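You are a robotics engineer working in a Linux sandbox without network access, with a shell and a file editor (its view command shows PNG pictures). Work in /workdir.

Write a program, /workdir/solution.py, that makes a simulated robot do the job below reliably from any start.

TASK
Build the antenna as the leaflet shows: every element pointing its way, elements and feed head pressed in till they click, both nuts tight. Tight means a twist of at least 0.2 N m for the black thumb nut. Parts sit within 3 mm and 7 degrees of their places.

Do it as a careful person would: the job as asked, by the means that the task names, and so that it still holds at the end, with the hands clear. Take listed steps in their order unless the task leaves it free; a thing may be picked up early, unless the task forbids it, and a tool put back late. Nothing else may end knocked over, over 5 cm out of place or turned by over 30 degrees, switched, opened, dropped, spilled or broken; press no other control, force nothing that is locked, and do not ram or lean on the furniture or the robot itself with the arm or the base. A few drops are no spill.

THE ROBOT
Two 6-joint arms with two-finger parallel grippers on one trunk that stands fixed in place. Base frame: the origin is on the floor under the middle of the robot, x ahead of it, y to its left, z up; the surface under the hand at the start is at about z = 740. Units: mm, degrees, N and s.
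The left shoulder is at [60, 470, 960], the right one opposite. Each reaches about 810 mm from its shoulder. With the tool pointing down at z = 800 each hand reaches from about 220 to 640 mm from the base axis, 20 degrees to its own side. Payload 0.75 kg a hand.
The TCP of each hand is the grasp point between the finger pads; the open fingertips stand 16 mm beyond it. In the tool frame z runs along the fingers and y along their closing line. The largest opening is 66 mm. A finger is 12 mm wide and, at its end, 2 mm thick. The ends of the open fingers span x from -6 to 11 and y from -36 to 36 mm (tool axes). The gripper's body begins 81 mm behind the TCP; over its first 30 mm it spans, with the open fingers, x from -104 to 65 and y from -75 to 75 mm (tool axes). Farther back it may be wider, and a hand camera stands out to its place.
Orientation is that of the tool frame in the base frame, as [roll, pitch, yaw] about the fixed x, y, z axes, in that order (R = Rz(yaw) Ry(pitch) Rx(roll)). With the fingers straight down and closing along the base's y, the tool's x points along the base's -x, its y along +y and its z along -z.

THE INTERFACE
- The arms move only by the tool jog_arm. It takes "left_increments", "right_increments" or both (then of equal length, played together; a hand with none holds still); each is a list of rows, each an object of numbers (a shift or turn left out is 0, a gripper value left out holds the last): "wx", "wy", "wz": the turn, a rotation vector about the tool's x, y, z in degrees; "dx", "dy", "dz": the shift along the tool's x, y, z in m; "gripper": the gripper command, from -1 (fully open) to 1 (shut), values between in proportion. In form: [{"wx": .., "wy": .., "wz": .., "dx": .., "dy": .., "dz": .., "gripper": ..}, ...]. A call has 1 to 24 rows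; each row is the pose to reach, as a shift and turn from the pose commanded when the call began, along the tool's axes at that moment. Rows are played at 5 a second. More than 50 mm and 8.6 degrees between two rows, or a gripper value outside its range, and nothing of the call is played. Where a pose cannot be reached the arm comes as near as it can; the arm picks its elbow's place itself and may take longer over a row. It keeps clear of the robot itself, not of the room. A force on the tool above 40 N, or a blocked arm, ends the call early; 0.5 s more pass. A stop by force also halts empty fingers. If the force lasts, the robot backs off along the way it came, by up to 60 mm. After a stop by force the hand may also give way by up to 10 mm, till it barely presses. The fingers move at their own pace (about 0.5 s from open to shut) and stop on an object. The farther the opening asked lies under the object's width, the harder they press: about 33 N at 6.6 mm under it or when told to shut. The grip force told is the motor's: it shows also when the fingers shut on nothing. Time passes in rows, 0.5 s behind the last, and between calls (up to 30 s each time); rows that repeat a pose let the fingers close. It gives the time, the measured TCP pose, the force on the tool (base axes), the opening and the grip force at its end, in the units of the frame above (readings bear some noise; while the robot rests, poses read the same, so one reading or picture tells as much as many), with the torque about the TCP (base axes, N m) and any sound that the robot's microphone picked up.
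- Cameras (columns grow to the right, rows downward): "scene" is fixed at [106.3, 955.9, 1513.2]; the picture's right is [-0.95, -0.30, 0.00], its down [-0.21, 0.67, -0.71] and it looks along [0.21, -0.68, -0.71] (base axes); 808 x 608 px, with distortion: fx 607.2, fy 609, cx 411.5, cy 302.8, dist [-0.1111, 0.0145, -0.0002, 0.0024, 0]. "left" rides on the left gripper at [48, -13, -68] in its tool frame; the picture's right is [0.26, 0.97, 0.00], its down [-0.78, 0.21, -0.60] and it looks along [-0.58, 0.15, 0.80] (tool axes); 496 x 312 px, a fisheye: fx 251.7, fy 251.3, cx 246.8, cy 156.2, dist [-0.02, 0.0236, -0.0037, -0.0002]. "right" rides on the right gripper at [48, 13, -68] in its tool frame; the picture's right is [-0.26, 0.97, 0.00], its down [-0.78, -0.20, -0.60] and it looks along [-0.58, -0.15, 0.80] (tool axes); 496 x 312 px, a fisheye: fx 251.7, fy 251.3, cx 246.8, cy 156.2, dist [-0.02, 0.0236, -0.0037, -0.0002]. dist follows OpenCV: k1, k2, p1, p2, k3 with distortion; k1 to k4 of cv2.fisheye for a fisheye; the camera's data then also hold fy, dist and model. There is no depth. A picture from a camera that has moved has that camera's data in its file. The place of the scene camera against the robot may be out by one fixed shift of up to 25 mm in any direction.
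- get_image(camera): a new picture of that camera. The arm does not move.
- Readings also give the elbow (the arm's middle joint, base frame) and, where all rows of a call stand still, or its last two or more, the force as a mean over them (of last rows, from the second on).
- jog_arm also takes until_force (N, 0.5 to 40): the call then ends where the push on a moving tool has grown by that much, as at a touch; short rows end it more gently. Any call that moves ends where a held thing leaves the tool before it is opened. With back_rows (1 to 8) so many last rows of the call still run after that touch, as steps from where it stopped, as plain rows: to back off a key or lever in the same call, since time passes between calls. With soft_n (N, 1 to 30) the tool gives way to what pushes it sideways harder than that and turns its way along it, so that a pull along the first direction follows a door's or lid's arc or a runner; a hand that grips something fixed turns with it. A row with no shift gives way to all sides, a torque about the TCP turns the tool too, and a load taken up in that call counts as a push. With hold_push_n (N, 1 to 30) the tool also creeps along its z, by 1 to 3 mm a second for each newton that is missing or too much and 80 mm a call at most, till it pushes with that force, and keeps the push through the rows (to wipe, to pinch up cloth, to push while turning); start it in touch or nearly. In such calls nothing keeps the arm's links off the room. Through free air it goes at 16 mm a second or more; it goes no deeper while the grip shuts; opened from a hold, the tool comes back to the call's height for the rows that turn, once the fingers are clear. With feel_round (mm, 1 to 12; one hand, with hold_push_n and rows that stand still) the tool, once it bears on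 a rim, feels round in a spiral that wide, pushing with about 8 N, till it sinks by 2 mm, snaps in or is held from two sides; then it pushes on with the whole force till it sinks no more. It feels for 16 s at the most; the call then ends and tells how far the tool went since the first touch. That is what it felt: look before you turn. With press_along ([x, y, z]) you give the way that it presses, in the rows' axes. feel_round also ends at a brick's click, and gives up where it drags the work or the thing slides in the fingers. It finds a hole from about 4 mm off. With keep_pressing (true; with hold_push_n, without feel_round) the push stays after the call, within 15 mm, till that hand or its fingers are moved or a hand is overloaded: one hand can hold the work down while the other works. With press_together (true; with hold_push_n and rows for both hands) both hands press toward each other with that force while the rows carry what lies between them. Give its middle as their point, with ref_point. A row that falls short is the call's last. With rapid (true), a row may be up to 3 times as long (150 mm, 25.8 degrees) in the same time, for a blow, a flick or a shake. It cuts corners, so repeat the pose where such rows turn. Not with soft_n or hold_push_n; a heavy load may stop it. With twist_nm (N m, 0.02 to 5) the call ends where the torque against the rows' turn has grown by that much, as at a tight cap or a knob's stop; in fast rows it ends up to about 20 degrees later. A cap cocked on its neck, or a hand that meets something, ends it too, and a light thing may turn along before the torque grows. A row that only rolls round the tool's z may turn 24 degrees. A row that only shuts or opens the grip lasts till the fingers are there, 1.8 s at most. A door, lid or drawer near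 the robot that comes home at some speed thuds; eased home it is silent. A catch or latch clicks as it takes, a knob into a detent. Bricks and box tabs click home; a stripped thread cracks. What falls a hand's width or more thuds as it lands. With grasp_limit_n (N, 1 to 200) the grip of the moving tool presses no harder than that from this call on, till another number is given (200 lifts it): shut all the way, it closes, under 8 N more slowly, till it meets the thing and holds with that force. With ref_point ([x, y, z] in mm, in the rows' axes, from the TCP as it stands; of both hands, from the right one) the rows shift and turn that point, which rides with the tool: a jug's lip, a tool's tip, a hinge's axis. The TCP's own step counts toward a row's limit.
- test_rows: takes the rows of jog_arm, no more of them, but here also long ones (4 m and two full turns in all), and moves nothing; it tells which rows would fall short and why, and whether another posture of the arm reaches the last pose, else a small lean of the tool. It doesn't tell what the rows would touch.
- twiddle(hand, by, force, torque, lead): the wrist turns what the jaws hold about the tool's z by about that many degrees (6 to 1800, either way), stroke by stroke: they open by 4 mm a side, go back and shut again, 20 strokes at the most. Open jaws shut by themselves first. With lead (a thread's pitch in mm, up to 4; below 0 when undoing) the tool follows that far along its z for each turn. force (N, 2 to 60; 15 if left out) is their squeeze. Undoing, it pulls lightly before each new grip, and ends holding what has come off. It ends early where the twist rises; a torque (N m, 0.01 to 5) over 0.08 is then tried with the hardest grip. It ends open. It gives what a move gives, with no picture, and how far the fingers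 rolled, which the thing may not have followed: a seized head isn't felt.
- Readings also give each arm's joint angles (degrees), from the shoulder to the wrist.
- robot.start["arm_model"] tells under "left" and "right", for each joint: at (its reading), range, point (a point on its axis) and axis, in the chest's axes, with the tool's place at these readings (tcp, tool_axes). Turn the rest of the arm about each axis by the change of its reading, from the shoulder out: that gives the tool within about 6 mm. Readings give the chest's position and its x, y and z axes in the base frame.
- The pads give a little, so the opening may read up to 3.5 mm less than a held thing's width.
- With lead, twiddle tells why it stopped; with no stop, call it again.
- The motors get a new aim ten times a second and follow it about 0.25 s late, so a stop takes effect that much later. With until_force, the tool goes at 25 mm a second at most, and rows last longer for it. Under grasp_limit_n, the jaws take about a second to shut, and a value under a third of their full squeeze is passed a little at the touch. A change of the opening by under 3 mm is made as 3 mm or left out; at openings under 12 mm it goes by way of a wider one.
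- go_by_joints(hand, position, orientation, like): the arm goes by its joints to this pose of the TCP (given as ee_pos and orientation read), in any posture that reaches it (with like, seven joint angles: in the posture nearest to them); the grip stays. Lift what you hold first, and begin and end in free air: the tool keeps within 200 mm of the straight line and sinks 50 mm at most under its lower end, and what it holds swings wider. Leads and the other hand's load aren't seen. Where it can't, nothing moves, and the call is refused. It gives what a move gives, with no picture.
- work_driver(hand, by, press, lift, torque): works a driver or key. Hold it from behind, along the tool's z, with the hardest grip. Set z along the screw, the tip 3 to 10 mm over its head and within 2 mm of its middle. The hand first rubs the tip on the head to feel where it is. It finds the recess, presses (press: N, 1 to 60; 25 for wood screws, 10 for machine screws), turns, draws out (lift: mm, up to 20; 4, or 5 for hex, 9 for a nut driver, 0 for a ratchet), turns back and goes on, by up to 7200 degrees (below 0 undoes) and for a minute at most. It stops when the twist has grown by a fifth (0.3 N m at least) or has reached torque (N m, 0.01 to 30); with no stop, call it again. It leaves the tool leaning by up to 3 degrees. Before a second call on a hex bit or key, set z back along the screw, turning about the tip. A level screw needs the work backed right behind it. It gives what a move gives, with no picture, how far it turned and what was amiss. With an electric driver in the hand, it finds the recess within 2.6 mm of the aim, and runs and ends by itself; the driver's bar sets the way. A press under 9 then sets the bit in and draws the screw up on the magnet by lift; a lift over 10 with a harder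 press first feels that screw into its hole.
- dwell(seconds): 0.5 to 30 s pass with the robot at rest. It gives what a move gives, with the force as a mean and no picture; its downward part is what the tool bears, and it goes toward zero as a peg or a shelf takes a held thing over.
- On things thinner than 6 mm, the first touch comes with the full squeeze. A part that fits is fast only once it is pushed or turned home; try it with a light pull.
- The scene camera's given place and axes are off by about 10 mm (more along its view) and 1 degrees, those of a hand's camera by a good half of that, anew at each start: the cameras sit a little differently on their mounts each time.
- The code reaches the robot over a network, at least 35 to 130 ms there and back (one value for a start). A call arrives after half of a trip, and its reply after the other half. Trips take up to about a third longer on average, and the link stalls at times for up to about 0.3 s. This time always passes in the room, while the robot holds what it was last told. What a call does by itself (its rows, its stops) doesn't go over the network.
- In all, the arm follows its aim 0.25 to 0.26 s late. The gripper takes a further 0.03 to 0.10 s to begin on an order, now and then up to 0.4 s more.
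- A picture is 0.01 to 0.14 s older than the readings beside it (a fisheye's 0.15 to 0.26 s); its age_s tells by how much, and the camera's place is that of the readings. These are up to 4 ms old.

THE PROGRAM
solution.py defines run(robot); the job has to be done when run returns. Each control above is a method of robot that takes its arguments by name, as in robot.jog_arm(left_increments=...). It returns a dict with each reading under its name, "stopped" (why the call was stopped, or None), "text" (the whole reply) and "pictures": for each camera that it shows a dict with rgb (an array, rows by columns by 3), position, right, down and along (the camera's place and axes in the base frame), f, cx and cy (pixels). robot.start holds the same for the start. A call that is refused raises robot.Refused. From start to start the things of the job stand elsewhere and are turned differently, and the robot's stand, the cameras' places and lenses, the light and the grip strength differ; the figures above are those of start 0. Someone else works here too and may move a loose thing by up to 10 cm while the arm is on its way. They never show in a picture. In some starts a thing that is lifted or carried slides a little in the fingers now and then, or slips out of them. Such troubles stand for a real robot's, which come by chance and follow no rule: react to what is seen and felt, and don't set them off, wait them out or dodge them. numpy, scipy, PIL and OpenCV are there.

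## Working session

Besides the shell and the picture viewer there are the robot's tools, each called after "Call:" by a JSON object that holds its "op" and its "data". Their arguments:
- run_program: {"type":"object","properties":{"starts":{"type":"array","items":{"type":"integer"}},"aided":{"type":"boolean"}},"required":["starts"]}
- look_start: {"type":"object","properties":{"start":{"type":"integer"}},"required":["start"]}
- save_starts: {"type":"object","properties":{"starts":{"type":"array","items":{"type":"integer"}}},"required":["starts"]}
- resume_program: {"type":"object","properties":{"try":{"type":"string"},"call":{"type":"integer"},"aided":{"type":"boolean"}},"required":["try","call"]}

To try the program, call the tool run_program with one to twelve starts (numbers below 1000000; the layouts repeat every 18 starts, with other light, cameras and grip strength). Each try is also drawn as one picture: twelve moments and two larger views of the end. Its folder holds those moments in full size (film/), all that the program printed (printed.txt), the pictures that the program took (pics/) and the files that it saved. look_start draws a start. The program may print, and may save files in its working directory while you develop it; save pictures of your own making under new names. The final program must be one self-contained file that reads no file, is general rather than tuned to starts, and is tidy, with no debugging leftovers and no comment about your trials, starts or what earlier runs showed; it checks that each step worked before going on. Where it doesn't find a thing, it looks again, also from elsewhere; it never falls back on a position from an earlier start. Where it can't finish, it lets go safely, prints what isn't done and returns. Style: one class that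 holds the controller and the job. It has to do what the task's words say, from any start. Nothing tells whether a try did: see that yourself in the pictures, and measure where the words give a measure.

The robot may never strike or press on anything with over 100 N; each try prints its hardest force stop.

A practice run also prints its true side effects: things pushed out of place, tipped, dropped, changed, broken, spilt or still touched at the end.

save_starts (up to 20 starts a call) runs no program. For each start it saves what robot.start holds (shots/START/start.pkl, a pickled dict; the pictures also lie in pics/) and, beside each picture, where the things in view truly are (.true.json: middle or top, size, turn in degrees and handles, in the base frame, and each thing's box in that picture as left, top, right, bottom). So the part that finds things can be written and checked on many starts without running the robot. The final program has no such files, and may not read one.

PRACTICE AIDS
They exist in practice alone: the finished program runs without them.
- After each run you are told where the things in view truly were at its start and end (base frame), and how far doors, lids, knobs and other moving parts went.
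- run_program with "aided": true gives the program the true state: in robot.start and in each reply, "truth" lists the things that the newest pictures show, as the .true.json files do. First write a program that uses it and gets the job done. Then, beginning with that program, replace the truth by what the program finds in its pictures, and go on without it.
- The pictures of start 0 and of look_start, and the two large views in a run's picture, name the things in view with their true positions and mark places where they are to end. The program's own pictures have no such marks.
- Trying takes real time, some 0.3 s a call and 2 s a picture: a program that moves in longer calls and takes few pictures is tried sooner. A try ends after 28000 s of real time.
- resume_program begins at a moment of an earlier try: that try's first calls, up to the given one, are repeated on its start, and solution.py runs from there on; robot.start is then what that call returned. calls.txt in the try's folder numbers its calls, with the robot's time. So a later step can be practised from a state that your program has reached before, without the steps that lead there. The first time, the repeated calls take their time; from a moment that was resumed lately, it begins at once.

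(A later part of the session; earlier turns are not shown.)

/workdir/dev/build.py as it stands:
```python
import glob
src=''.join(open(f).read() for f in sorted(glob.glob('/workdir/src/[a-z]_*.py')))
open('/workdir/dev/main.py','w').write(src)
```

```bash
cd /workdir; cat src/i_look.py
```

```text
    # ------------------------------------------------------------ looking

    def screens(self, *apart):
        """The known things, as what may hide others."""
        return [(thing.shape, thing.pose, .5) for thing in self.things if thing.pose is not None and thing not in apart]

    def pose_view(self, view):
        """Gives a view its camera's place and its finger mask, by the present calibration."""
        arm = self.arms[view.side < 0]
        view.pose = grip_pose(arm.side, view.readings, arm.errors) @ to_pose(arm.errors[9:]) @ arm.mount
        if arm.gain is not None:
            if view.opening not in arm.masks:
                arm.masks[view.opening] = finger_mask(view, arm.mount, view.opening)
            view.gain, view.mask = arm.gain, arm.masks[view.opening]
        return view

    def look(self, arm):
        self.read(self.robot.dwell(seconds=.5))
        view = make_view(self.robot.get_image(camera=arm.name)['pictures'][arm.name])
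        view.side, view.readings, view.opening = arm.side, arm.readings, round(arm.opening)
        return self.pose_view(view)

    def vantage(self, arm, target, reach, like, *apart):
        """A pose of the hand, turned much as like is, from which its camera sees a point at that reach; and its cost."""
        yaw, pitch, roll, stretch = (axis.ravel() for axis in np.meshgrid(
            (0, -20, 20, -45, 45, -90, 90, -135, 135, 180), (0, -15, 15, -30, 30), (0, -15, 15, -30, 30), (1, 1.25, 1.6)))
        aims = apply(arm.mount, np.outer(reach * stretch, unit(np.array([0, -.3, 1]))))
        poses = move(*target) @ turn('y', pitch) @ turn('x', roll) @ turn('z', yaw) @ placed(like, 0) @ move(*-aims.T)
        costs = abs(yaw) / 40 + np.hypot(pitch, roll) / 15 + 8 * (stretch - 1) + strain(arm.side, poses)
        points = self.surroundings(arm, hands=False)
        screens = [(shape, inv(pose)) for shape, pose, _ in self.screens(arm.load, *apart)]

        def trouble(index):
            eye = apply(poses[index], arm.mount[:3, 3])
            hidden = any(entry(shape, apply(local, eye), apply(local, [target]))[0] < .93 for shape, local in screens)
            return crowding(self.room(arm, poses[index], points), 14, 16) + 3 * hidden
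        cost, index = cheapest(costs, trouble, 150)
        return cost, None if index is None else poses[index]

    def look_at(self, arms, target, reach, like, *apart):
        """A view of a point by whichever of the arms has the best one, in a list that is empty if none has any."""
        options = [(*self.vantage(arm, target, reach, like, *apart), arm) for arm in arms]
        _, pose, arm = min(options, key=lambda option: option[0] + 3 * (option[2].load is not None) + option[2].parked)
        if pose is None:
            return []
        self.park(self.other(arm))
        self.travel(arm, pose, None if arm.load else OPEN)
        return [self.look(arm)]

    def sight_boom(self, view):
        """Finds the lower boom in a view and takes that into the calibration."""
        arm, boom = self.arms[view.side < 0], self.boom
        reach = 40 if not arm.sightings else 24 if len(arm.sightings) < 4 else 12
        swing = slide(self.pose_view(view), boom.shape, boom.pose, reach)[1]
        result = fit([view], boom.shape, view.pose @ swing @ inv(view.pose) @ boom.pose, [10, 10, 10, 3, 3, 3],
                     reaches=(7, 5, 3, 2, 1.5))
        if result.score > .45 and result.count > 110:
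            root = np.linalg.cholesky(result.knowledge + 1e-6 * np.eye(6)).T
            arm.sightings.append((view.readings, inv(view.pose) @ result.pose, root))
            boom.pose = calibrate(self.arms, boom.pose)

    def seat_camera(self, arm, views):
        """Finds how a camera sits on its hand, from what stays the same in its views: the open fingers."""
        still = Record(**vars(views[0]))
        still.image, still.gain = (np.median([getattr(view, name) for view in views], 0).astype(np.float32)
                                   for name in ('image', 'gain'))
        still.pose = arm.mount
        mount, score = find_mount(still, arm.opening)
        if score > .6:
            arm.mount, arm.gain, arm.masks = mount, still.gain, {}
        return score > .6

    def find_lower_boom(self):
        """Looks along the bench from above until the colour bands of the lower boom show."""
        left, views = self.arms[0], []
        for x, y, yaw in ((380, 200, 0), (380, 330, 0), (360, 80, 0), (420, 460, 0), (480, 260, 20), (300, 260, -20)):
            self.travel(left, move(x, y, TABLE + 250) @ turn('z', yaw) @ DOWN, OPEN)
            views.append(self.look(left))
            pose, bands = max((band_pose([view], BOOM_TOP, lambda poses: (poses[:, 1, 1] > .95) & (poses[:, 0, 3] > 370))
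                               for view in views), key=lambda found: found[1])
            if len(views) > 1 and bands > 6:
                self.boom.pose = pose
                return views
        raise RuntimeError('the lower boom is not to be seen')

    def calibrate_arms(self):
        """Shows the lower boom to each hand's camera from several sides, and learns how arms and cameras are off."""
        self.park(self.arms[1])
        views = self.find_lower_boom()
        slants = ((0, 0, 0, 250), (0, 15, 25, 200), (70, 0, -15, 210), (165, 25, 0, 240), (-65, -10, 0, 210), (-15, -30, 0, 200),
                  (0, -10, -30, 200))
        for arm, places in zip(self.arms, ((150, 230, 200, 150, 70, 110, 60), (250, 270, 240, 260, 290, 230, 280))):
            for attempt in range(3):
                for place, (yaw, pitch, roll, reach) in zip(places, slants):
                    like = turn('y', pitch) @ turn('x', roll * arm.side * -1) @ turn('z', yaw * arm.side + 20 * attempt) @ DOWN
                    views += self.look_at([arm], apply(self.boom.pose, (0, -place, 0)), reach + 25, like)
                own = [view for view in views if view.side == arm.side]
                arm.sightings = []
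                if self.seat_camera(arm, own):
                    for view in own:
                        self.sight_boom(view)
                if len(arm.sightings) >= 5:
                    break
            else:
                raise RuntimeError(f'the {arm.name} camera does not make out the lower boom')
        return views

    def stations(self, yaw=0.):
        """Views that cover the bench, one after the other."""
        for row, y in enumerate(np.linspace(BENCH[1][1] - 90, BENCH[1][0] + 90, 7)):
            for x in (-150, 90)[::1 if row % 2 else -1]:
                target = apply(self.boom.pose, (x, y, FLOOR))
                yield from self.look_at(self.arms, target, 320, turn('z', yaw) @ DOWN)

    def find_fixtures(self, views):
        """Finds the leaflet, the racks, the trays and the like, to keep clear of them."""
        self.add('stand', stand(), 'white', self.boom.pose)
        self.add('base plate', base_plate(), 'black', self.boom.pose)
        screens, area = self.screens(), BENCH + self.boom.pose[:2, 3:]
        board = leaflet()
        plan = plan_view(views, [(area[0, 1] - 160, area[0, 1] + 40), area[1]], TABLE, screens)
        guess = outline_poses(plan, board, np.arange(-15, 15, .5), 1)[0]
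        near = nearest_views(views, apply(guess, (20, 0, 30)), [], 6)
        self.add('leaflet', board, 'many', fit(near, board, guess, [8, 8, .1, .1, 10, 2], screens, (8, 5, 3, 2)).pose)
        self.detect(views, [True])
        screens, upper = self.screens(), next(thing for thing in self.things if thing.kind == 'upper boom')
        plans = {height: plan_view(views, area, TABLE + height, screens) for height in (8, 20)}
        for kind, (shape, paint, height, count) in fixtures().items():
            guesses = outline_poses(plans[8 if height < 10 else 20], shape, np.arange(-45, 45, 2.), count + 5)
            if kind == 'rest' and upper.pose is not None:
                guesses += [frame(apply(upper.pose, upper.shape.middle + [0, y, 0]), (0, 0, 1), np.cross(upper.pose[:3, 1], (0, 0, 1)))
                            for y in range(-60, 61, 8)]
            finds, top = [], shape.cloud[shape.cloud[:, 2] > -.1]
            for guess in guesses:
                near = nearest_views(views, guess[:3, 3], [], 5)
                result = fit(near, shape, placed(guess, (*guess[:2, 3], TABLE + height)), [4, 4, 1, .3, .3, 3], screens)
                shares = paint_share(near, apply(result.pose, top), paint, screens)
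                finds += [result] * int(result.score > .3 and (shares > .6).sum() > (shares < .2).sum())
            taken = []
            for result in sorted(finds, key=merit, reverse=True):
                if len(taken) < count and self.vacant(result.pose[:3, 3], taken):
                    taken.append(self.add(kind, shape, paint, result.pose))

    def vacant(self, points, others=None):
        """Which points lie over the bench, before the leaflet and outside some things (all known ones unless told)."""
        flat = points.reshape(-1, 3)
        local = apply(inv(self.boom.pose), flat)[:, :2]
        free = ((local > np.array(BENCH)[:, 0]) & (local < np.array(BENCH)[:, 1])).all(1)
        for thing in self.things:
            if thing.kind == 'leaflet':
                local = apply(inv(thing.pose), flat)
                free &= (local[:, 0] < 0) | (abs(local[:, 1]) > 220)
            elif thing.pose is not None and free.any() and (others is None or thing in others):
                free[free] = distance(thing.shape, apply(inv(thing.pose), flat[free])) > 3
        return free.reshape(points.shape[:-1])

    def candidates(self, views, thing, highest):
        """Fits of a part at all the places in the views where it might be."""
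        def masks(*paints):
            return [(other.shape, other.pose, 1.5) for other in self.things
                    if other.pose is not None and (other.paint in paints or other.kind == 'element')]
        screens = self.screens()
        if thing.kind == 'upper boom':
            pose = band_pose(views, TABLE + 25, lambda poses: self.vacant(apply(poses, thing.shape.middle + [0, 0, 8])),
                             masks('many'))[0]
            near = nearest_views(views, apply(pose, thing.shape.middle), [], 6)
            return [best_fit(near, thing.shape, pose @ thing.alike, [6, 6, 6, 3, 8, 3], screens, 6)]
        points = meeting_points(views, thing.paint, masks('many', thing.paint), self.vacant, highest)
        if thing.paint == 'white':
            points += meeting_points(views, 'bright white', masks('many'), self.vacant, highest)
            points += [apply(other.pose, (0, 0, 11)) for other in self.things if other.kind == 'holder']
        if thing.last_seen is not None:
            points += [self.target(step)[:3, 3] for step in self.steps if step.begun and not step.done and step.kind == thing.kind]
        return [find_part(views, thing, point, screens) for index, point in enumerate(points)
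                if all(norm(point - earlier) > 4 for earlier in points[:index])]

    def missing(self):
        return [thing for thing in self.things if thing.pose is None]

    def detect(self, views, sizes=(True, False), highest=62):
        """Looks in the views for the parts whose places are not known. The large one and the best fits are dealt out first."""
        for large in sizes:
            sorts = {(thing.kind, thing.paint): thing for thing in self.missing() if (thing.kind == 'upper boom') == large}
            finds = [(result, sort) for sort, thing in sorts.items() for result in self.candidates(views, thing, highest)]
            for result, sort in sorted(finds, key=lambda find: -find[0].score * find[0].count / (find[0].count + 10)):
                thing = next((thing for thing in self.missing() if (thing.kind, thing.paint) == sort), None)
                if thing and result.score > .42 and result.count > 20 and self.vacant(apply(result.pose, (7, 0, 0))):
                    near = nearest_views(views, apply(result.pose, thing.shape.middle), [], 5)
                    screens = screens_before(near, apply(result.pose, thing.shape.cloud), self.screens())
                    thing.pose = self.resting_fit(near, thing, result.pose, screens).pose

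    def bedded(self, thing, pose):
        """A part's pose, set down onto what the part lies on if that is near."""
        points = apply(pose, thing.shape.cloud)
        drop = points[:, 2].min() - TABLE
        if thing.kind == 'upper boom' and drop > 4:     # its rest hardly shows under it
            drop -= 8
        for other in self.things:
            if other.kind in ('tray', 'rest', 'rack', 'holder', 'base plate'):
                top = headroom(other.shape, other.pose) + TABLE + np.ptp(other.shape.corners[:, 2])
                over = distance(other.shape, apply(inv(other.pose), points * [1, 1, 0] + [0, 0, top - 2])) < -1
                drop = (points[over, 2] - top).min(initial=drop)
        return move(z=-drop) @ pose if abs(drop) < 6 else pose

    def resting_fit(self, views, thing, rough, screens):
        """Refines a pose of a part that lies on something: flat on a face, unless the views clearly say otherwise."""
        size, middle = np.ptp(thing.shape.corners, axis=0), apply(rough, thing.shape.middle)
        along = rough[:3, size.argmax()] * (size.max() > 50)
        faces = np.vstack([rough[:3, :3].T, -rough[:3, :3].T])
        swing = np.cross(faces[faces[:, 2].argmax()], unit([0, 0, 1] - along * along[2]))
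        flat = placed(to_pose(np.r_[0, 0, 0, unit(swing) * np.degrees(np.arcsin(norm(swing)))]), middle) @ move(*-middle) @ rough
        about = frame(middle, (0, 0, 1), along + [1e-3, 0, 0])
        flat, free = (fit(views, thing.shape, self.bedded(thing, pose), [4, 4, 1, *tilts, 6], screens, (4, 2, 1.5), pose, about)
                      for pose, tilts in ((flat, (.3, 3 if along.any() else .3)), (rough, (4, 4))))
        return clearly_best(flat, free)

    def survey(self):
        views, more = self.calibrate_arms(), list(self.stations())
        for view in more:
            self.sight_boom(view)
        views = [self.pose_view(view) for view in views + more]
        self.read(self.reply)
        if all(thing.kind != 'leaflet' for thing in self.things):
            self.find_fixtures(views)
        self.detect(views)
        for yaw in (70, -70):
            if self.missing():
                views += self.stations(yaw)
                self.detect(views)

    @staticmethod
    def lose(thing):
        if thing.pose is not None:
            thing.last_seen, thing.pose = apply(thing.pose, thing.shape.middle), None

    def search(self, thing, views=()):
        """Looks for a part: in the views at hand, round the place where it was, and then all over the bench."""
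        def more_views():
            for yaw, pitch, roll in ((0, 0, 0), (20, -20, 20), (-60, 10, -20), (170, 15, 10)) * (thing.last_seen is not None):
                like = turn('y', pitch) @ turn('x', roll) @ turn('z', yaw) @ DOWN
                yield self.look_at(self.arms, np.r_[thing.last_seen[:2], TABLE + 20], 300, like)
            for yaw in (0, 70, -70):
                yield list(self.stations(yaw + 30 * thing.vain_searches))
                for other in self.things:
                    if other.loose and other.paint == thing.paint and not self.holder(other):
                        self.lose(other)
        if thing.vain_searches < 2:
            views = list(views)
            for fresh in more_views():
                views += fresh
                if len(views) > 1:
                    self.detect(views, highest=140)
                if thing.pose is not None:
                    return
        thing.vain_searches += 1
        raise RuntimeError(f'the {thing.paint} {thing.kind} is not to be found')

    def confirm(self, thing, views):
        """Refines the pose of a part on the bench. Tells whether it lies as was thought; if not, it is sought."""
        before = thing.pose
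        screens = screens_before(views, apply(before, thing.shape.cloud), self.screens(thing))
        rough = best_fit(views, thing.shape, before @ thing.alike, [3, 3, 3, 5, 5, 5], screens, 6)
        if rough.score < .65 and thing.kind != 'upper boom':
            rough = clearly_best(rough, find_part(views, thing, before[:3, 3], self.screens(thing)))
        result = self.resting_fit(views, thing, rough.pose, screens)
        latest = fit(views[-1:], thing.shape, result.pose, [.5] * 6, screens, (1.5,))
        if result.score < .38 or (latest.count > 15 and latest.score < .25):
            self.lose(thing)
            self.search(thing, views[-1:])
            return False
        thing.pose = result.pose
        far, turned = gap(before, thing.pose)
        return far < 5 and turned < 12

    def load_screens(self, arm, view):
        return self.screens(arm.load) + [(hand_shape(arm.side, round(arm.opening)), arm.pose, .5)] * (view.side != arm.side)

    def fit_load(self, arm, views, guesses):
        """The best fit, from some guesses, of the part in a hand, as either camera shows it."""
        shape, own = arm.load.shape, views[0].side == arm.side
        spread = [2, .5, 1.2, 1, 3, 1] if own else [2, 1.2, 1.2, 5, 4, .25]
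        if own and arm.load.kind == 'element':  # seen from within its plane, the bare rod misleads as to its slope
            shape, spread[4] = Record(**{**vars(shape), 'edges': shape.edges[shape.edges[:, 19] != 2]}), .7
        screens = screens_before(views, apply(guesses, shape.cloud[::9]).reshape(-1, 3), self.load_screens(arm, views[0]))
        return max((fit(views, shape, guess, spread, screens, (8, 5, 3, 2, 1.5), about=arm.pose) for guess in guesses), key=merit)

    @staticmethod
    def seat_load(arm, pose):
        """Takes note of how a part sits in a hand, and of whether that grasp will still do to mount it."""
        thing = arm.load
        thing.pose, arm.grasp['pose'] = pose, inv(pose) @ arm.pose
        far, turned = gap(thing.grasps['pose'][thing.grasps['firm']], arm.grasp['pose'])
        arm.grasp['firm'] = arm.misses < 2 and ((far < 5.5) & (turned < 14)).any()

    def measure_load(self, arm, view):
        """Finds how a part sits in a hand. Tells whether it sits as was thought; if not, it is examined."""
        result = self.fit_load(arm, [view], arm.load.pose[None])
        astray = max(np.divide(gap(arm.load.pose, result.pose), (3, 5) if view.side == arm.side else (6, 12)))
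        if result.score > .55 and astray < 1:
            arm.examined = False
        elif not arm.examined:
            self.examine(arm)
            return False
        if result.score > .35 and astray < 1.6:
            self.seat_load(arm, result.pose)
        return True

    def examine(self, arm):
        """Shows a held part to the other hand's camera, which looks at it from two sides: it may have slid or swung
        between the pads. If it is not made out, it is laid down to be sought."""
        thing, other, views = arm.load, self.other(arm), []
        self.park(other)
        self.travel(arm, move(360, 50 * arm.side, TABLE + 215) @ turn('x', -30 * arm.side) @ DOWN)
        self.check_load(arm)
        for yaw in (20, -20):
            slant = turn('z', yaw * arm.side) @ turn('x', 50 * arm.side) @ DOWN
            self.travel(other, placed(slant, arm.pose[:3, 3]) @ move(*-apply(other.mount, (0, -50, 190))), OPEN)
            views.append(self.look(other))
        self.park(other)
        self.check_load(arm)
        result = clearly_best(self.fit_load(arm, views, thing.pose[None]), self.fit_load(arm, views, thing.pose @ thing.alike))
        if result.score < .7:
            poses = slipped_poses(views, thing, arm.pose @ move(z=-4), self.load_screens(arm, views[0]))
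            result = clearly_best(result, self.fit_load(arm, views, (poses[:, None] @ thing.alike).reshape(-1, 4, 4)))
        if result.score < .35:
            self.empty_hands()
            self.lose(thing)
            raise RuntimeError(f'the {thing.paint} {thing.kind} did not show in the {arm.name} hand')
        self.seat_load(arm, result.pose)
        arm.examined = True

    def site(self, view, step):
        """Where a step's place on the antenna appears to lie in a view."""
        base, goal = step.base, step.base.pose @ step.place
        result = fit([view], base.shape, base.pose, [2, 2, 1, .5, .5, .6], self.screens(base), (6, 4, 2, 1.5), about=goal)
        return result.pose @ step.place if result.score > .35 else goal
```

```bash
cd /workdir; cat dev/devrun.py; nproc; free -g; df -h /workdir | tail -1; du -sh runs
```

```text
import sys,os,time,traceback; sys.path.insert(0,'/workdir/dev')
from dbg import *
import main
T0=time.time(); LIMIT=6600
def say(*a):
    with open('notes.txt','a') as f: print(*a,file=f)
class Proxy:
    def __init__(s,robot,n=0): s.robot=robot; s.n=n; s.start=robot.start; s.Refused=robot.Refused; s.pics=0
    def __getattr__(s,name):
        f=getattr(s.robot,name)
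        def g(**k):
            s.n+=1; r=f(**k)
            if time.time()-T0>LIMIT: raise TimeoutError('dev limit')
            if name=='get_image': s.pics+=1
            else:
                txt=[l for l in r['text'].split('\n') if l.strip() and not l.startswith(('left_','right_','chest','t:','left joints','right joints','stops so far'))]
                if k.get('until_force')==.5 and r['stopped']: pass
                elif txt and name!='dwell' or 'hold_push_n' in k and 'twist_nm' not in k or 'heard' in r['text']: say(f'   #{s.n}',name,*[f'{a[:6]}={b}' for a,b in k.items() if 'incr' not in a and a not in('hand','press_along')],' | '.join(txt).replace('; the commanded pose is now the measured one','').replace('tool went since the first touch','went').replace('it sank and bears again, or is held from two sides','sank')[:400])
            return r
        return g
def P6(P): return None if P is None else np.r_[P[:3,3],Rotation.from_matrix(P[:3,:3]).as_euler('xyz',degrees=True)].round(1).tolist()
def nm(t): return f'{t.paint} {t.kind}{t.number}'
class Dev(Antenna):
    def look(s,arm):
        v=super().look(arm); os.makedirs('views',exist_ok=True); s.nv=getattr(s,'nv',0)+1; v.n=s.nv
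        d=dict(vars(v),image=v.image.astype('u1'),mask=None,things=[(t.number,t.pose) for t in s.things],arms=[(a.pose,a.opening) for a in s.arms],mount=arm.mount,call=s.robot.n)
        pickle.dump(d,open(f'views/{s.nv}.pkl','wb')); return v
    def save(s,tag):
        s.read(s.robot.dwell(seconds=.5)); os.makedirs('ck',exist_ok=True)
        st={k:v for k,v in vars(s).items() if k not in('robot','reply')}
        masks=[a.masks for a in s.arms]
        for a in s.arms: a.masks={}
        keep=[(t,t.grasps) for t in s.things if hasattr(t,'grasps')]
        for t,_ in keep: t.grasps=None
        pickle.dump(st,open(f'ck/{s.robot.n}.pkl','wb'))
        for t,g in keep: t.grasps=g
        for a,m in zip(s.arms,masks): a.masks=m
        say(f'== ck {s.robot.n} {tag} t={s.reply["t"]:.0f} real={time.time()-T0:.0f} cpu={time.process_time():.0f} view={getattr(s,"nv",0)}')
def restore(c,path):
    st=pickle.load(open(path,'rb')); vars(c).update(st); G={}; refresh(c)
    for t in c.things:
        if hasattr(t,'grasps'):
            if (t.kind,t.paint) not in G: G[t.kind,t.paint]=make_grasps(t.kind,t.shape)
            t.grasps=G[t.kind,t.paint]; t.same,t.alike,t.resting=attitudes(t.kind,t.shape)
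    for t in c.things: vars(t).setdefault('vain_searches',0)
    if not hasattr(c.steps[0],'begun'): c.steps=c.leaflet_steps()
    if not hasattr(c,'dice'): c.dice=np.random.default_rng(0)
    return c
def begin(robot,cls=Dev):
    if robot.start['t']>1:
        path=open('/workdir/dev/resume.txt').read().strip(); c=restore(cls.__new__(cls),path)
        c.robot=Proxy(robot,int(os.path.basename(path)[:-4])); c.read(robot.start); return c,True
    return cls(Proxy(robot)),False
def gs(g):
    P=g['pose']; return 'w%.0f p%s z%s y%s'%(g['width'],P[:3,3].round(1).tolist(),P[:3,2].round(2).tolist(),P[:3,1].round(1).tolist())
def st(P): return to_step(P).round(1).tolist()
def wrapm(name,report):
    f=getattr(Antenna,name)
    def g(s,*a,**k):
        pre=report(s,None,*a,**k); r=f(s,*a,**k); report(s,(r,pre),*a,**k); return r
    setattr(Dev,name,g)
LAST={}
_fit=main.fit
def fit2(*a,**k):
    r=_fit(*a,**k); LAST.setdefault('fits',[]).append(r); del LAST['fits'][:-60]; return r
main.fit=fit2
def r_route(s,o,t,*a,**k):
    if o and not getattr(s,'quiet',0): say(f' #{s.robot.n} route',nm(t),'%.1f'%o[0].cost,*[a.name[0]+' '+gs(g) for a,g in o[0].holds or []],'ASKEW' if o[0].holds and o[0].stance is not None and o[0].stance['width']>o[0].holds[0][1]['width'] else '')
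def r_confirm(s,o,t,v):
    if not o: LAST['fits']=[]; return t.pose
    F=LAST['fits']; say(f'  v{s.nv} confirm',o[0],st(inv(o[1])@t.pose),'head %.1f'%headroom(t.shape,t.pose),'flat %.2f/%d free %.2f last %.2f/%d'%(F[-3].score,F[-3].count,F[-2].score,F[-1].score,F[-1].count))
def r_load(s,o,a,v):
    if not o:
        r=s.fit_load(a,[v],a.load.pose[None]); say(f'  v{s.nv} load','own' if v.side==a.side else 'other',st(inv(a.load.pose)@r.pose),'sc %.2f/%d'%(r.score,r.count),'ex'*a.examined)
def r_examine(s,o,a):
    if not o: LAST['fits']=[]; return a.grasp['pose'].copy()
    F=LAST['fits']; say(f'  v{s.nv} examine',st(o[1]@inv(a.grasp['pose'])),'firm',a.grasp['firm'],'merits',[round(merit(f)) for f in F[1:7]],'best %.2f/%d'%(lambda b:(b.score,b.count))(max(F,key=merit)),len(F))
def r_site(s,o,v,step):
    if o: b=LAST['fits'][-1]; LAST['site']=o[0]; say('   site',st(inv(step.base.pose@step.place)@o[0]),'sc %.2f/%d'%(b.score,b.count))
def r_press(s,o,a,*x,**k):
    r=st(inv(LAST['site'])@a.load.pose) if a.load and 'site' in LAST else None
    if not o: return r
    say('   press',o[1],'->',r,o[0],a.opening)
def r_inspect(s,o,t,goal,v):
    if o: b=LAST['fits'][-1]; say(f'  v{s.nv} inspect',st(inv(goal)@b.pose),'sc %.2f/%d'%(b.score,b.count))
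def quiet(name):
    f=getattr(Antenna,name)
    def g(s,*a,**k):
        s.quiet=getattr(s,'quiet',0)+1
        try: return f(s,*a,**k)
        finally: s.quiet-=1
    setattr(Dev,name,g)
quiet('foresee')
main.print=lambda *a: say('!!',*a)
def r_settle(s,o,a,goal,tol,point=(0,0,0)):
    if not o: LAST['trace']=[(a.pose,a.joints)]; return s.robot.n
    T=LAST.pop('trace')
    if not o[0] or s.robot.n-o[1]>8:
        say('   settle',o[0],s.robot.n-o[1],(apply(a.pose,point)-apply(goal,point)).round(1),st(a.pose@inv(goal))[3:])
        say('     trace',a.joints.round(),*[(apply(P,point)-apply(goal,point)).round(1).tolist() for P,J in T]); say('     tracej',*[(J-a.joints).round(2).tolist() for P,J in T])
def r_follow(s,o,a,*x,**k):
    if o and 'trace' in LAST: LAST['trace'].append((a.pose,a.joints))
def r_grip(s,o,a,t,g):
    if not o: return a.pose
    say(f'  #{s.robot.n} grip',a.name,a.opening,'moved',st(inv(o[1])@a.pose))
for n,r in dict(follow=r_follow,route=r_route,confirm=r_confirm,measure_load=r_load,site=r_site,settle=r_settle,grip=r_grip,press=r_press,inspect=r_inspect,examine=r_examine).items(): wrapm(n,r)
def refresh(c):
    for t in c.things:
        if t.kind=='element': t.shape=element(t.paint)
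        if t.kind=='feed head': t.shape=feed_head()
        if t.kind=='nut': t.shape=thumb_nut()
        if t.kind=='stand': t.shape=stand()
        if t.kind=='base plate': t.shape=base_plate()
        if t.kind=='spacer': t.shape=spacer(t.paint)
        if t.kind=='upper boom': t.shape=upper_boom()

def r_wring(s,o,a,p):
    if o: say('   wring',o[0])
def r_tighten(s,o,step):
    if o: say('   tight h %.1f'%s.offset(step.base.pose@step.place,step.thing)[1])
def r_stroke(s,o,seat):
    if o: say('   stroke',o[0][0].name,len(o[0][1]),lean(o[0][1][0]).round())
def r_carry(s,o,step):
    if o: s.save(f'step {s.steps.index(step)} {step.paint} {step.kind}')
def r_survey(s,o):
    if o: say(P6(s.boom.pose),[len(a.sightings) for a in s.arms],[t.kind for t in s.things[23:]],'missing',[nm(t) for t in s.missing()]); s.save('survey')
def r_reloc(s,o,t,p):
    if not o: say('  relocate',nm(t),P6(t.pose))
def r_search(s,o,t,*a):
    say('  search',nm(t),*([P6(t.pose)] if o else ['...']))
for n,r in dict(wring=r_wring,tighten=r_tighten,stroke=r_stroke,carry_out=r_carry,survey=r_survey,search=r_search).items(): wrapm(n,r)
quiet('relocate'); _rl=Dev.relocate
def _reloc(s,t,*p):
    say('  relocate',nm(t),P6(t.pose)); r=_rl(s,t,*p); say('  relocated',r,P6(t.pose)); return r
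Dev.relocate=_reloc
def _manage(action,*a):
    try: action(*a); return True
    except (RuntimeError,ValueError) as e:
        say('!!',e if isinstance(e,RuntimeError) else traceback.format_exc()); return False
Dev.manage=staticmethod(_manage)

def r_lift(s,o,a):
    if not o: return a.pose
    d=a.pose[:3,3]-o[1][:3,3]
    if norm(d[:2])>8 or d[2]>50: say('   lift',d.round())
wrapm('lift_out',r_lift)
2
               total        used        free      shared  buff/cache   available
Mem:               3           0           3           0           0           3
Swap:              0           0           0
/dev/vda        252G  4.3G   77G   6% /
2.3G	runs
```

```bash
cd /workdir; echo 18 > dev/stop.txt; sed -i 's/LIMIT=6600/LIMIT=8400/' dev/devrun.py; grep "^== ck" runs/030_start0/notes.txt | tail -3;  grep "^== ck" runs/032_start9/notes.txt | tail -3; cd dev; python3 build.py
```

```text
== ck 568 step 4 blue element t=1287 real=1408 cpu=108 view=84
== ck 634 step 5 purple element t=1409 real=1535 cpu=113 view=93
== ck 682 step 6 brass spacer t=1484 real=1611 cpu=118 view=98
== ck 144 survey t=259 real=359 cpu=48 view=44
```

Call:
{"op": "run_program", "data": {"starts": [18,19,20,21,22,23]}}

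```text
start 18: the program ran to its end; ended at 1586 s after 725 calls; force stops 3, the hardest at 41 N; side effects: antenna purple is still touched; picture: runs/033_start18/film.png
truly, at the start (base frame, mm): upper boom middle [268.0, 174.0, 758.0], turned -90.0 degrees; red antenna element middle [568.0, 428.0, 747.0], turned 74.0 degrees; red antenna element middle [595.0, -278.0, 747.0], turned -4.0 degrees; orange antenna element middle [579.0, 236.0, 747.0], turned 180.0 degrees; orange antenna element middle [404.0, -77.0, 761.0], turned 89.0 degrees; yellow antenna element middle [206.0, 367.0, 747.0], turned -98.0 degrees; yellow antenna element middle [494.0, 118.0, 752.0], turned -75.0 degrees; green antenna element middle [369.0, 593.0, 747.0], turned -87.0 degrees; green antenna element middle [431.0, -7.0, 747.0], turned -158.0 degrees; blue antenna element middle [543.0, 315.0, 747.0], turned 141.0 degrees; blue antenna element middle [315.0, -173.0, 747.0], turned -91.0 degrees; purple antenna element middle [248.0, 598.0, 748.0], turned -170.0 degrees; purple antenna element middle [589.0, 21.0, 748.0], turned -87.0 degrees; brass spacer middle [258.0, 646.0, 750.0], turned -179.0 degrees; white spacer middle [352.0, 327.0, 750.0], turned 5.0 degrees; black thumb nut middle [260.0, -161.0, 756.0], turned 130.0 degrees
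truly, at the end (base frame, mm): upper boom middle [268.0, 174.0, 758.0], turned -90.0 degrees; red antenna element middle [520.0, 326.0, 812.0], turned -89.0 degrees; red antenna element middle [595.0, -278.0, 747.0], turned -4.0 degrees; orange antenna element middle [392.0, 268.0, 812.0], turned 90.0 degrees; orange antenna element middle [404.0, -77.0, 761.0], turned 89.0 degrees; yellow antenna element middle [206.0, 367.0, 747.0], turned -98.0 degrees; yellow antenna element middle [498.0, 217.0, 812.0], turned -90.0 degrees; green antenna element middle [369.0, 593.0, 747.0], turned -87.0 degrees; green antenna element middle [411.0, 171.0, 812.0], turned 90.0 degrees; blue antenna element middle [482.0, 129.0, 812.0], turned -90.0 degrees; blue antenna element middle [315.0, -173.0, 747.0], turned -91.0 degrees; purple antenna element middle [248.0, 598.0, 748.0], turned -170.0 degrees; purple antenna element middle [263.0, 539.0, 1028.0], turned 89.0 degrees; brass spacer middle [258.0, 646.0, 750.0], turned -179.0 degrees; white spacer middle [352.0, 327.0, 750.0], turned 5.0 degrees; black thumb nut middle [260.0, -161.0, 756.0], turned 130.0 degrees

start 19: the program ran to its end; ended at 2629 s after 1290 calls; force stops 0; side effects: none; picture: runs/033_start19/film.png
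truly, at the start (base frame, mm): upper boom middle [253.0, 264.0, 758.0], turned -94.0 degrees; red antenna element middle [391.0, 365.0, 747.0], turned 81.0 degrees; red antenna element middle [580.0, 53.0, 747.0], turned 6.0 degrees; orange antenna element middle [545.0, 524.0, 747.0], turned 91.0 degrees; orange antenna element middle [514.0, 143.0, 747.0], turned 86.0 degrees; yellow antenna element middle [410.0, 787.0, 747.0], turned 161.0 degrees; yellow antenna element middle [611.0, -137.0, 747.0], turned -28.0 degrees; green antenna element middle [353.0, 501.0, 747.0], turned 13.0 degrees; green antenna element middle [343.0, 64.0, 747.0], turned 154.0 degrees; blue antenna element middle [705.0, 652.0, 747.0], turned 109.0 degrees; blue antenna element middle [275.0, -145.0, 747.0], turned -9.0 degrees; purple antenna element middle [604.0, 679.0, 748.0], turned -140.0 degrees; purple antenna element middle [587.0, 163.0, 748.0], turned -160.0 degrees; brass spacer middle [590.0, 421.0, 750.0], turned -57.0 degrees; white spacer middle [570.0, 342.0, 750.0], turned 159.0 degrees; black thumb nut middle [440.0, 87.0, 748.0], turned -77.0 degrees
truly, at the end (base frame, mm): upper boom middle [450.0, 290.0, 840.0], turned -90.0 degrees; red antenna element middle [521.0, 425.0, 812.0], turned -90.0 degrees; red antenna element middle [380.0, 426.0, 852.0], turned 90.0 degrees; orange antenna element middle [508.0, 368.0, 852.0], turned -90.0 degrees; orange antenna element middle [392.0, 368.0, 812.0], turned 90.0 degrees; yellow antenna element middle [497.0, 317.0, 812.0], turned -90.0 degrees; yellow antenna element middle [403.0, 317.0, 852.0], turned 90.0 degrees; green antenna element middle [411.0, 271.0, 812.0], turned 90.0 degrees; green antenna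 element middle [489.0, 271.0, 852.0], turned -90.0 degrees; blue antenna element middle [482.0, 229.0, 812.0], turned -90.0 degrees; blue antenna element middle [418.0, 230.0, 852.0], turned 89.0 degrees; purple antenna element middle [475.0, 189.0, 852.0], turned -90.0 degrees; purple antenna element middle [425.0, 189.0, 812.0], turned 90.0 degrees; brass spacer middle [450.0, 464.0, 820.0], turned -12.0 degrees; black thumb nut middle [450.0, 464.0, 858.0], turned 174.0 degrees; black thumb nut middle [450.0, 152.0, 858.0], turned -117.0 degrees

start 20: the program ran to its end; ended at 1815 s after 918 calls; force stops 7, the hardest at 51 N; side effects: none; picture: runs/033_start20/film.png
truly, at the start (base frame, mm): upper boom middle [426.0, 198.0, 758.0], turned 177.0 degrees; red antenna element middle [668.0, 585.0, 747.0], turned 72.0 degrees; red antenna element middle [311.0, -206.0, 747.0], turned -179.0 degrees; orange antenna element middle [397.0, 458.0, 761.0], turned 90.0 degrees; orange antenna element middle [331.0, -19.0, 761.0], turned 83.0 degrees; yellow antenna element middle [472.0, 348.0, 752.0], turned 86.0 degrees; yellow antenna element middle [569.0, 76.0, 747.0], turned -155.0 degrees; green antenna element middle [389.0, 684.0, 747.0], turned 67.0 degrees; green antenna element middle [328.0, -303.0, 747.0], turned -12.0 degrees; blue antenna element middle [594.0, 281.0, 747.0], turned -99.0 degrees; blue antenna element middle [580.0, -35.0, 747.0], turned -128.0 degrees; purple antenna element middle [602.0, 408.0, 748.0], turned -56.0 degrees; purple antenna element middle [648.0, -148.0, 748.0], turned -24.0 degrees; brass spacer middle [384.0, 513.0, 750.0], turned 78.0 degrees; white spacer middle [283.0, 338.0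, 750.0], turned -104.0 degrees; black thumb nut middle [576.0, -236.0, 748.0], turned 167.0 degrees
truly, at the end (base frame, mm): upper boom middle [352.0, 271.0, 756.0], turned 168.0 degrees; red antenna element middle [520.0, 326.0, 812.0], turned -89.0 degrees; red antenna element middle [311.0, -206.0, 747.0], turned -179.0 degrees; orange antenna element middle [392.0, 268.0, 810.0], turned 90.0 degrees; orange antenna element middle [331.0, -19.0, 761.0], turned 83.0 degrees; yellow antenna element middle [472.0, 348.0, 752.0], turned 86.0 degrees; yellow antenna element middle [477.0, 219.0, 784.0], turned -102.0 degrees; green antenna element middle [389.0, 684.0, 747.0], turned 67.0 degrees; green antenna element middle [411.0, 171.0, 812.0], turned 90.0 degrees; blue antenna element middle [580.0, -35.0, 747.0], turned -128.0 degrees; purple antenna element middle [424.0, 89.0, 812.0], turned 90.0 degrees; purple antenna element middle [648.0, -148.0, 748.0], turned -24.0 degrees; brass spacer middle [450.0, 364.0, 820.0], turned 84.0 degrees; black thumb nut middle [323.0, -76.0, 748.0], turned 162.0 degrees; feed head middle [338.0, 323.0, 751.0], turned 83.0 degrees; spacer board middle [255.0, 500.0, 750.0], turned -90.0 degrees

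start 21: the program ran to its end; ended at 4527 s after 2577 calls; force stops 8, the hardest at 46 N; side effects: none; picture: runs/033_start21/film.png
truly, at the start (base frame, mm): upper boom middle [296.0, 211.0, 750.0], turned 90.0 degrees; red antenna element middle [511.0, 422.0, 747.0], turned -18.0 degrees; red antenna element middle [585.0, -113.0, 747.0], turned -13.0 degrees; orange antenna element middle [388.0, 221.0, 751.0], turned 108.0 degrees; orange antenna element middle [318.0, -284.0, 747.0], turned -78.0 degrees; yellow antenna element middle [575.0, 238.0, 747.0], turned -55.0 degrees; yellow antenna element middle [547.0, 29.0, 747.0], turned 156.0 degrees; green antenna element middle [282.0, 645.0, 747.0], turned 171.0 degrees; green antenna element middle [637.0, -243.0, 747.0], turned 168.0 degrees; blue antenna element middle [567.0, 576.0, 747.0], turned -100.0 degrees; blue antenna element middle [269.0, -24.0, 753.0], turned 103.0 degrees; purple antenna element middle [333.0, 468.0, 761.0], turned -119.0 degrees; purple antenna element middle [336.0, -151.0, 748.0], turned -163.0 degrees; brass spacer middle [327.0, 229.0, 750.0], turned -158.0 degrees; white spacer middle [643.0, 504.0, 750.0], turned 16.0 degrees; black thumb nut middle [227.0, 32.0, 748.0], turned -136.0 degrees
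truly, at the end (base frame, mm): upper boom middle [450.0, 190.0, 840.0], turned -90.0 degrees; red antenna element middle [521.0, 325.0, 812.0], turned -90.0 degrees; red antenna element middle [585.0, -113.0, 747.0], turned -13.0 degrees; orange antenna element middle [392.0, 268.0, 812.0], turned 90.0 degrees; orange antenna element middle [318.0, -284.0, 747.0], turned -78.0 degrees; yellow antenna element middle [498.0, 217.0, 812.0], turned -90.0 degrees; yellow antenna element middle [461.0, 566.0, 747.0], turned 135.0 degrees; green antenna element middle [411.0, 171.0, 812.0], turned 90.0 degrees; green antenna element middle [637.0, -243.0, 747.0], turned 168.0 degrees; blue antenna element middle [567.0, 576.0, 747.0], turned -100.0 degrees; blue antenna element middle [482.0, 129.0, 812.0], turned -90.0 degrees; purple antenna element middle [424.0, 89.0, 812.0], turned 90.0 degrees; purple antenna element middle [336.0, -151.0, 748.0], turned -163.0 degrees; brass spacer middle [450.0, 364.0, 820.0], turned 46.0 degrees; black thumb nut middle [450.0, 364.0, 858.0], turned 140.0 degrees; black thumb nut middle [450.0, 52.0, 858.0], turned 26.0 degrees

start 22: the program ran to its end; ended at 2552 s after 1297 calls; force stops 3, the hardest at 40 N; side effects: none; picture: runs/033_start22/film.png
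truly, at the start (base frame, mm): upper boom middle [249.0, 164.0, 758.0], turned -88.0 degrees; red antenna element middle [432.0, 412.0, 747.0], turned -177.0 degrees; red antenna element middle [468.0, -253.0, 747.0], turned 164.0 degrees; orange antenna element middle [653.0, 560.0, 747.0], turned -106.0 degrees; orange antenna element middle [569.0, -106.0, 747.0], turned -24.0 degrees; yellow antenna element middle [589.0, 279.0, 747.0], turned 49.0 degrees; yellow antenna element middle [513.0, -175.0, 761.0], turned -90.0 degrees; green antenna element middle [551.0, 510.0, 747.0], turned -70.0 degrees; green antenna element middle [577.0, 80.0, 747.0], turned 50.0 degrees; blue antenna element middle [334.0, 548.0, 747.0], turned -67.0 degrees; blue antenna element middle [393.0, -5.0, 747.0], turned 72.0 degrees; purple antenna element middle [413.0, 659.0, 748.0], turned -153.0 degrees; purple antenna element middle [327.0, -178.0, 748.0], turned 76.0 degrees; brass spacer middle [200.0, 458.0, 750.0], turned -90.0 degrees; white spacer middle [351.0, 219.0, 750.0], turned 168.0 degrees; black thumb nut middle [296.0, -23.0, 748.0], turned -79.0 degrees
truly, at the end (base frame, mm): upper boom middle [450.0, 190.0, 840.0], turned -90.0 degrees; red antenna element middle [521.0, 325.0, 812.0], turned -90.0 degrees; red antenna element middle [380.0, 324.0, 852.0], turned 90.0 degrees; orange antenna element middle [508.0, 267.0, 852.0], turned -90.0 degrees; orange antenna element middle [392.0, 268.0, 812.0], turned 90.0 degrees; yellow antenna element middle [498.0, 217.0, 812.0], turned -90.0 degrees; yellow antenna element middle [403.0, 217.0, 852.0], turned 90.0 degrees; green antenna element middle [489.0, 171.0, 852.0], turned -90.0 degrees;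 green antenna element middle [411.0, 171.0, 812.0], turned 90.0 degrees; blue antenna element middle [418.0, 129.0, 852.0], turned 90.0 degrees; blue antenna element middle [482.0, 129.0, 812.0], turned -90.0 degrees; purple antenna element middle [424.0, 89.0, 812.0], turned 90.0 degrees; purple antenna element middle [475.0, 89.0, 852.0], turned -90.0 degrees; white spacer middle [450.0, 52.0, 820.0], turned 166.0 degrees; black thumb nut middle [450.0, 364.0, 858.0], turned -82.0 degrees; black thumb nut middle [450.0, 52.0, 858.0], turned -99.0 degrees

start 23: the program ran to its end; ended at 3157 s after 1590 calls; force stops 5, the hardest at 40 N; side effects: none; picture: runs/033_start23/film.png
truly, at the start (base frame, mm): upper boom middle [230.0, 169.0, 758.0], turned -84.0 degrees; red antenna element middle [601.0, 573.0, 747.0], turned 120.0 degrees; red antenna element middle [570.0, -71.0, 747.0], turned 21.0 degrees; orange antenna element middle [570.0, 448.0, 747.0], turned -4.0 degrees; orange antenna element middle [367.0, -75.0, 761.0], turned 90.0 degrees; yellow antenna element middle [559.0, 366.0, 747.0], turned -160.0 degrees; yellow antenna element middle [452.0, -1.0, 747.0], turned 160.0 degrees; green antenna element middle [325.0, 499.0, 747.0], turned -84.0 degrees; green antenna element middle [497.0, -275.0, 747.0], turned -71.0 degrees; blue antenna element middle [366.0, 184.0, 747.0], turned 17.0 degrees; blue antenna element middle [393.0, -296.0, 747.0], turned -122.0 degrees; purple antenna element middle [320.0, 373.0, 748.0], turned -4.0 degrees; purple antenna element middle [644.0, -202.0, 748.0], turned -13.0 degrees; brass spacer middle [377.0, 536.0, 750.0], turned 89.0 degrees; white spacer middle [291.0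, 247.0, 750.0], turned -79.0 degrees; black thumb nut middle [202.0, -134.0, 748.0], turned -94.0 degrees
truly, at the end (base frame, mm): upper boom middle [450.0, 190.0, 840.0], turned -90.0 degrees; red antenna element middle [521.0, 325.0, 812.0], turned -90.0 degrees; red antenna element middle [380.0, 325.0, 852.0], turned 90.0 degrees; orange antenna element middle [508.0, 268.0, 852.0], turned -90.0 degrees; orange antenna element middle [392.0, 268.0, 812.0], turned 90.0 degrees; yellow antenna element middle [403.0, 217.0, 852.0], turned 90.0 degrees; yellow antenna element middle [498.0, 217.0, 812.0], turned -90.0 degrees; green antenna element middle [411.0, 171.0, 812.0], turned 90.0 degrees; green antenna element middle [489.0, 171.0, 852.0], turned -90.0 degrees; blue antenna element middle [482.0, 129.0, 812.0], turned -90.0 degrees; blue antenna element middle [418.0, 129.0, 852.0], turned 90.0 degrees; purple antenna element middle [425.0, 89.0, 812.0], turned 90.0 degrees; purple antenna element middle [475.0, 89.0, 852.0], turned -90.0 degrees; brass spacer middle [450.0, 364.0, 820.0], turned 88.0 degrees; white spacer middle [450.0, 52.0, 820.0], turned 9.0 degrees; black thumb nut middle [450.0, 364.0, 858.0], turned 136.0 degrees
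```

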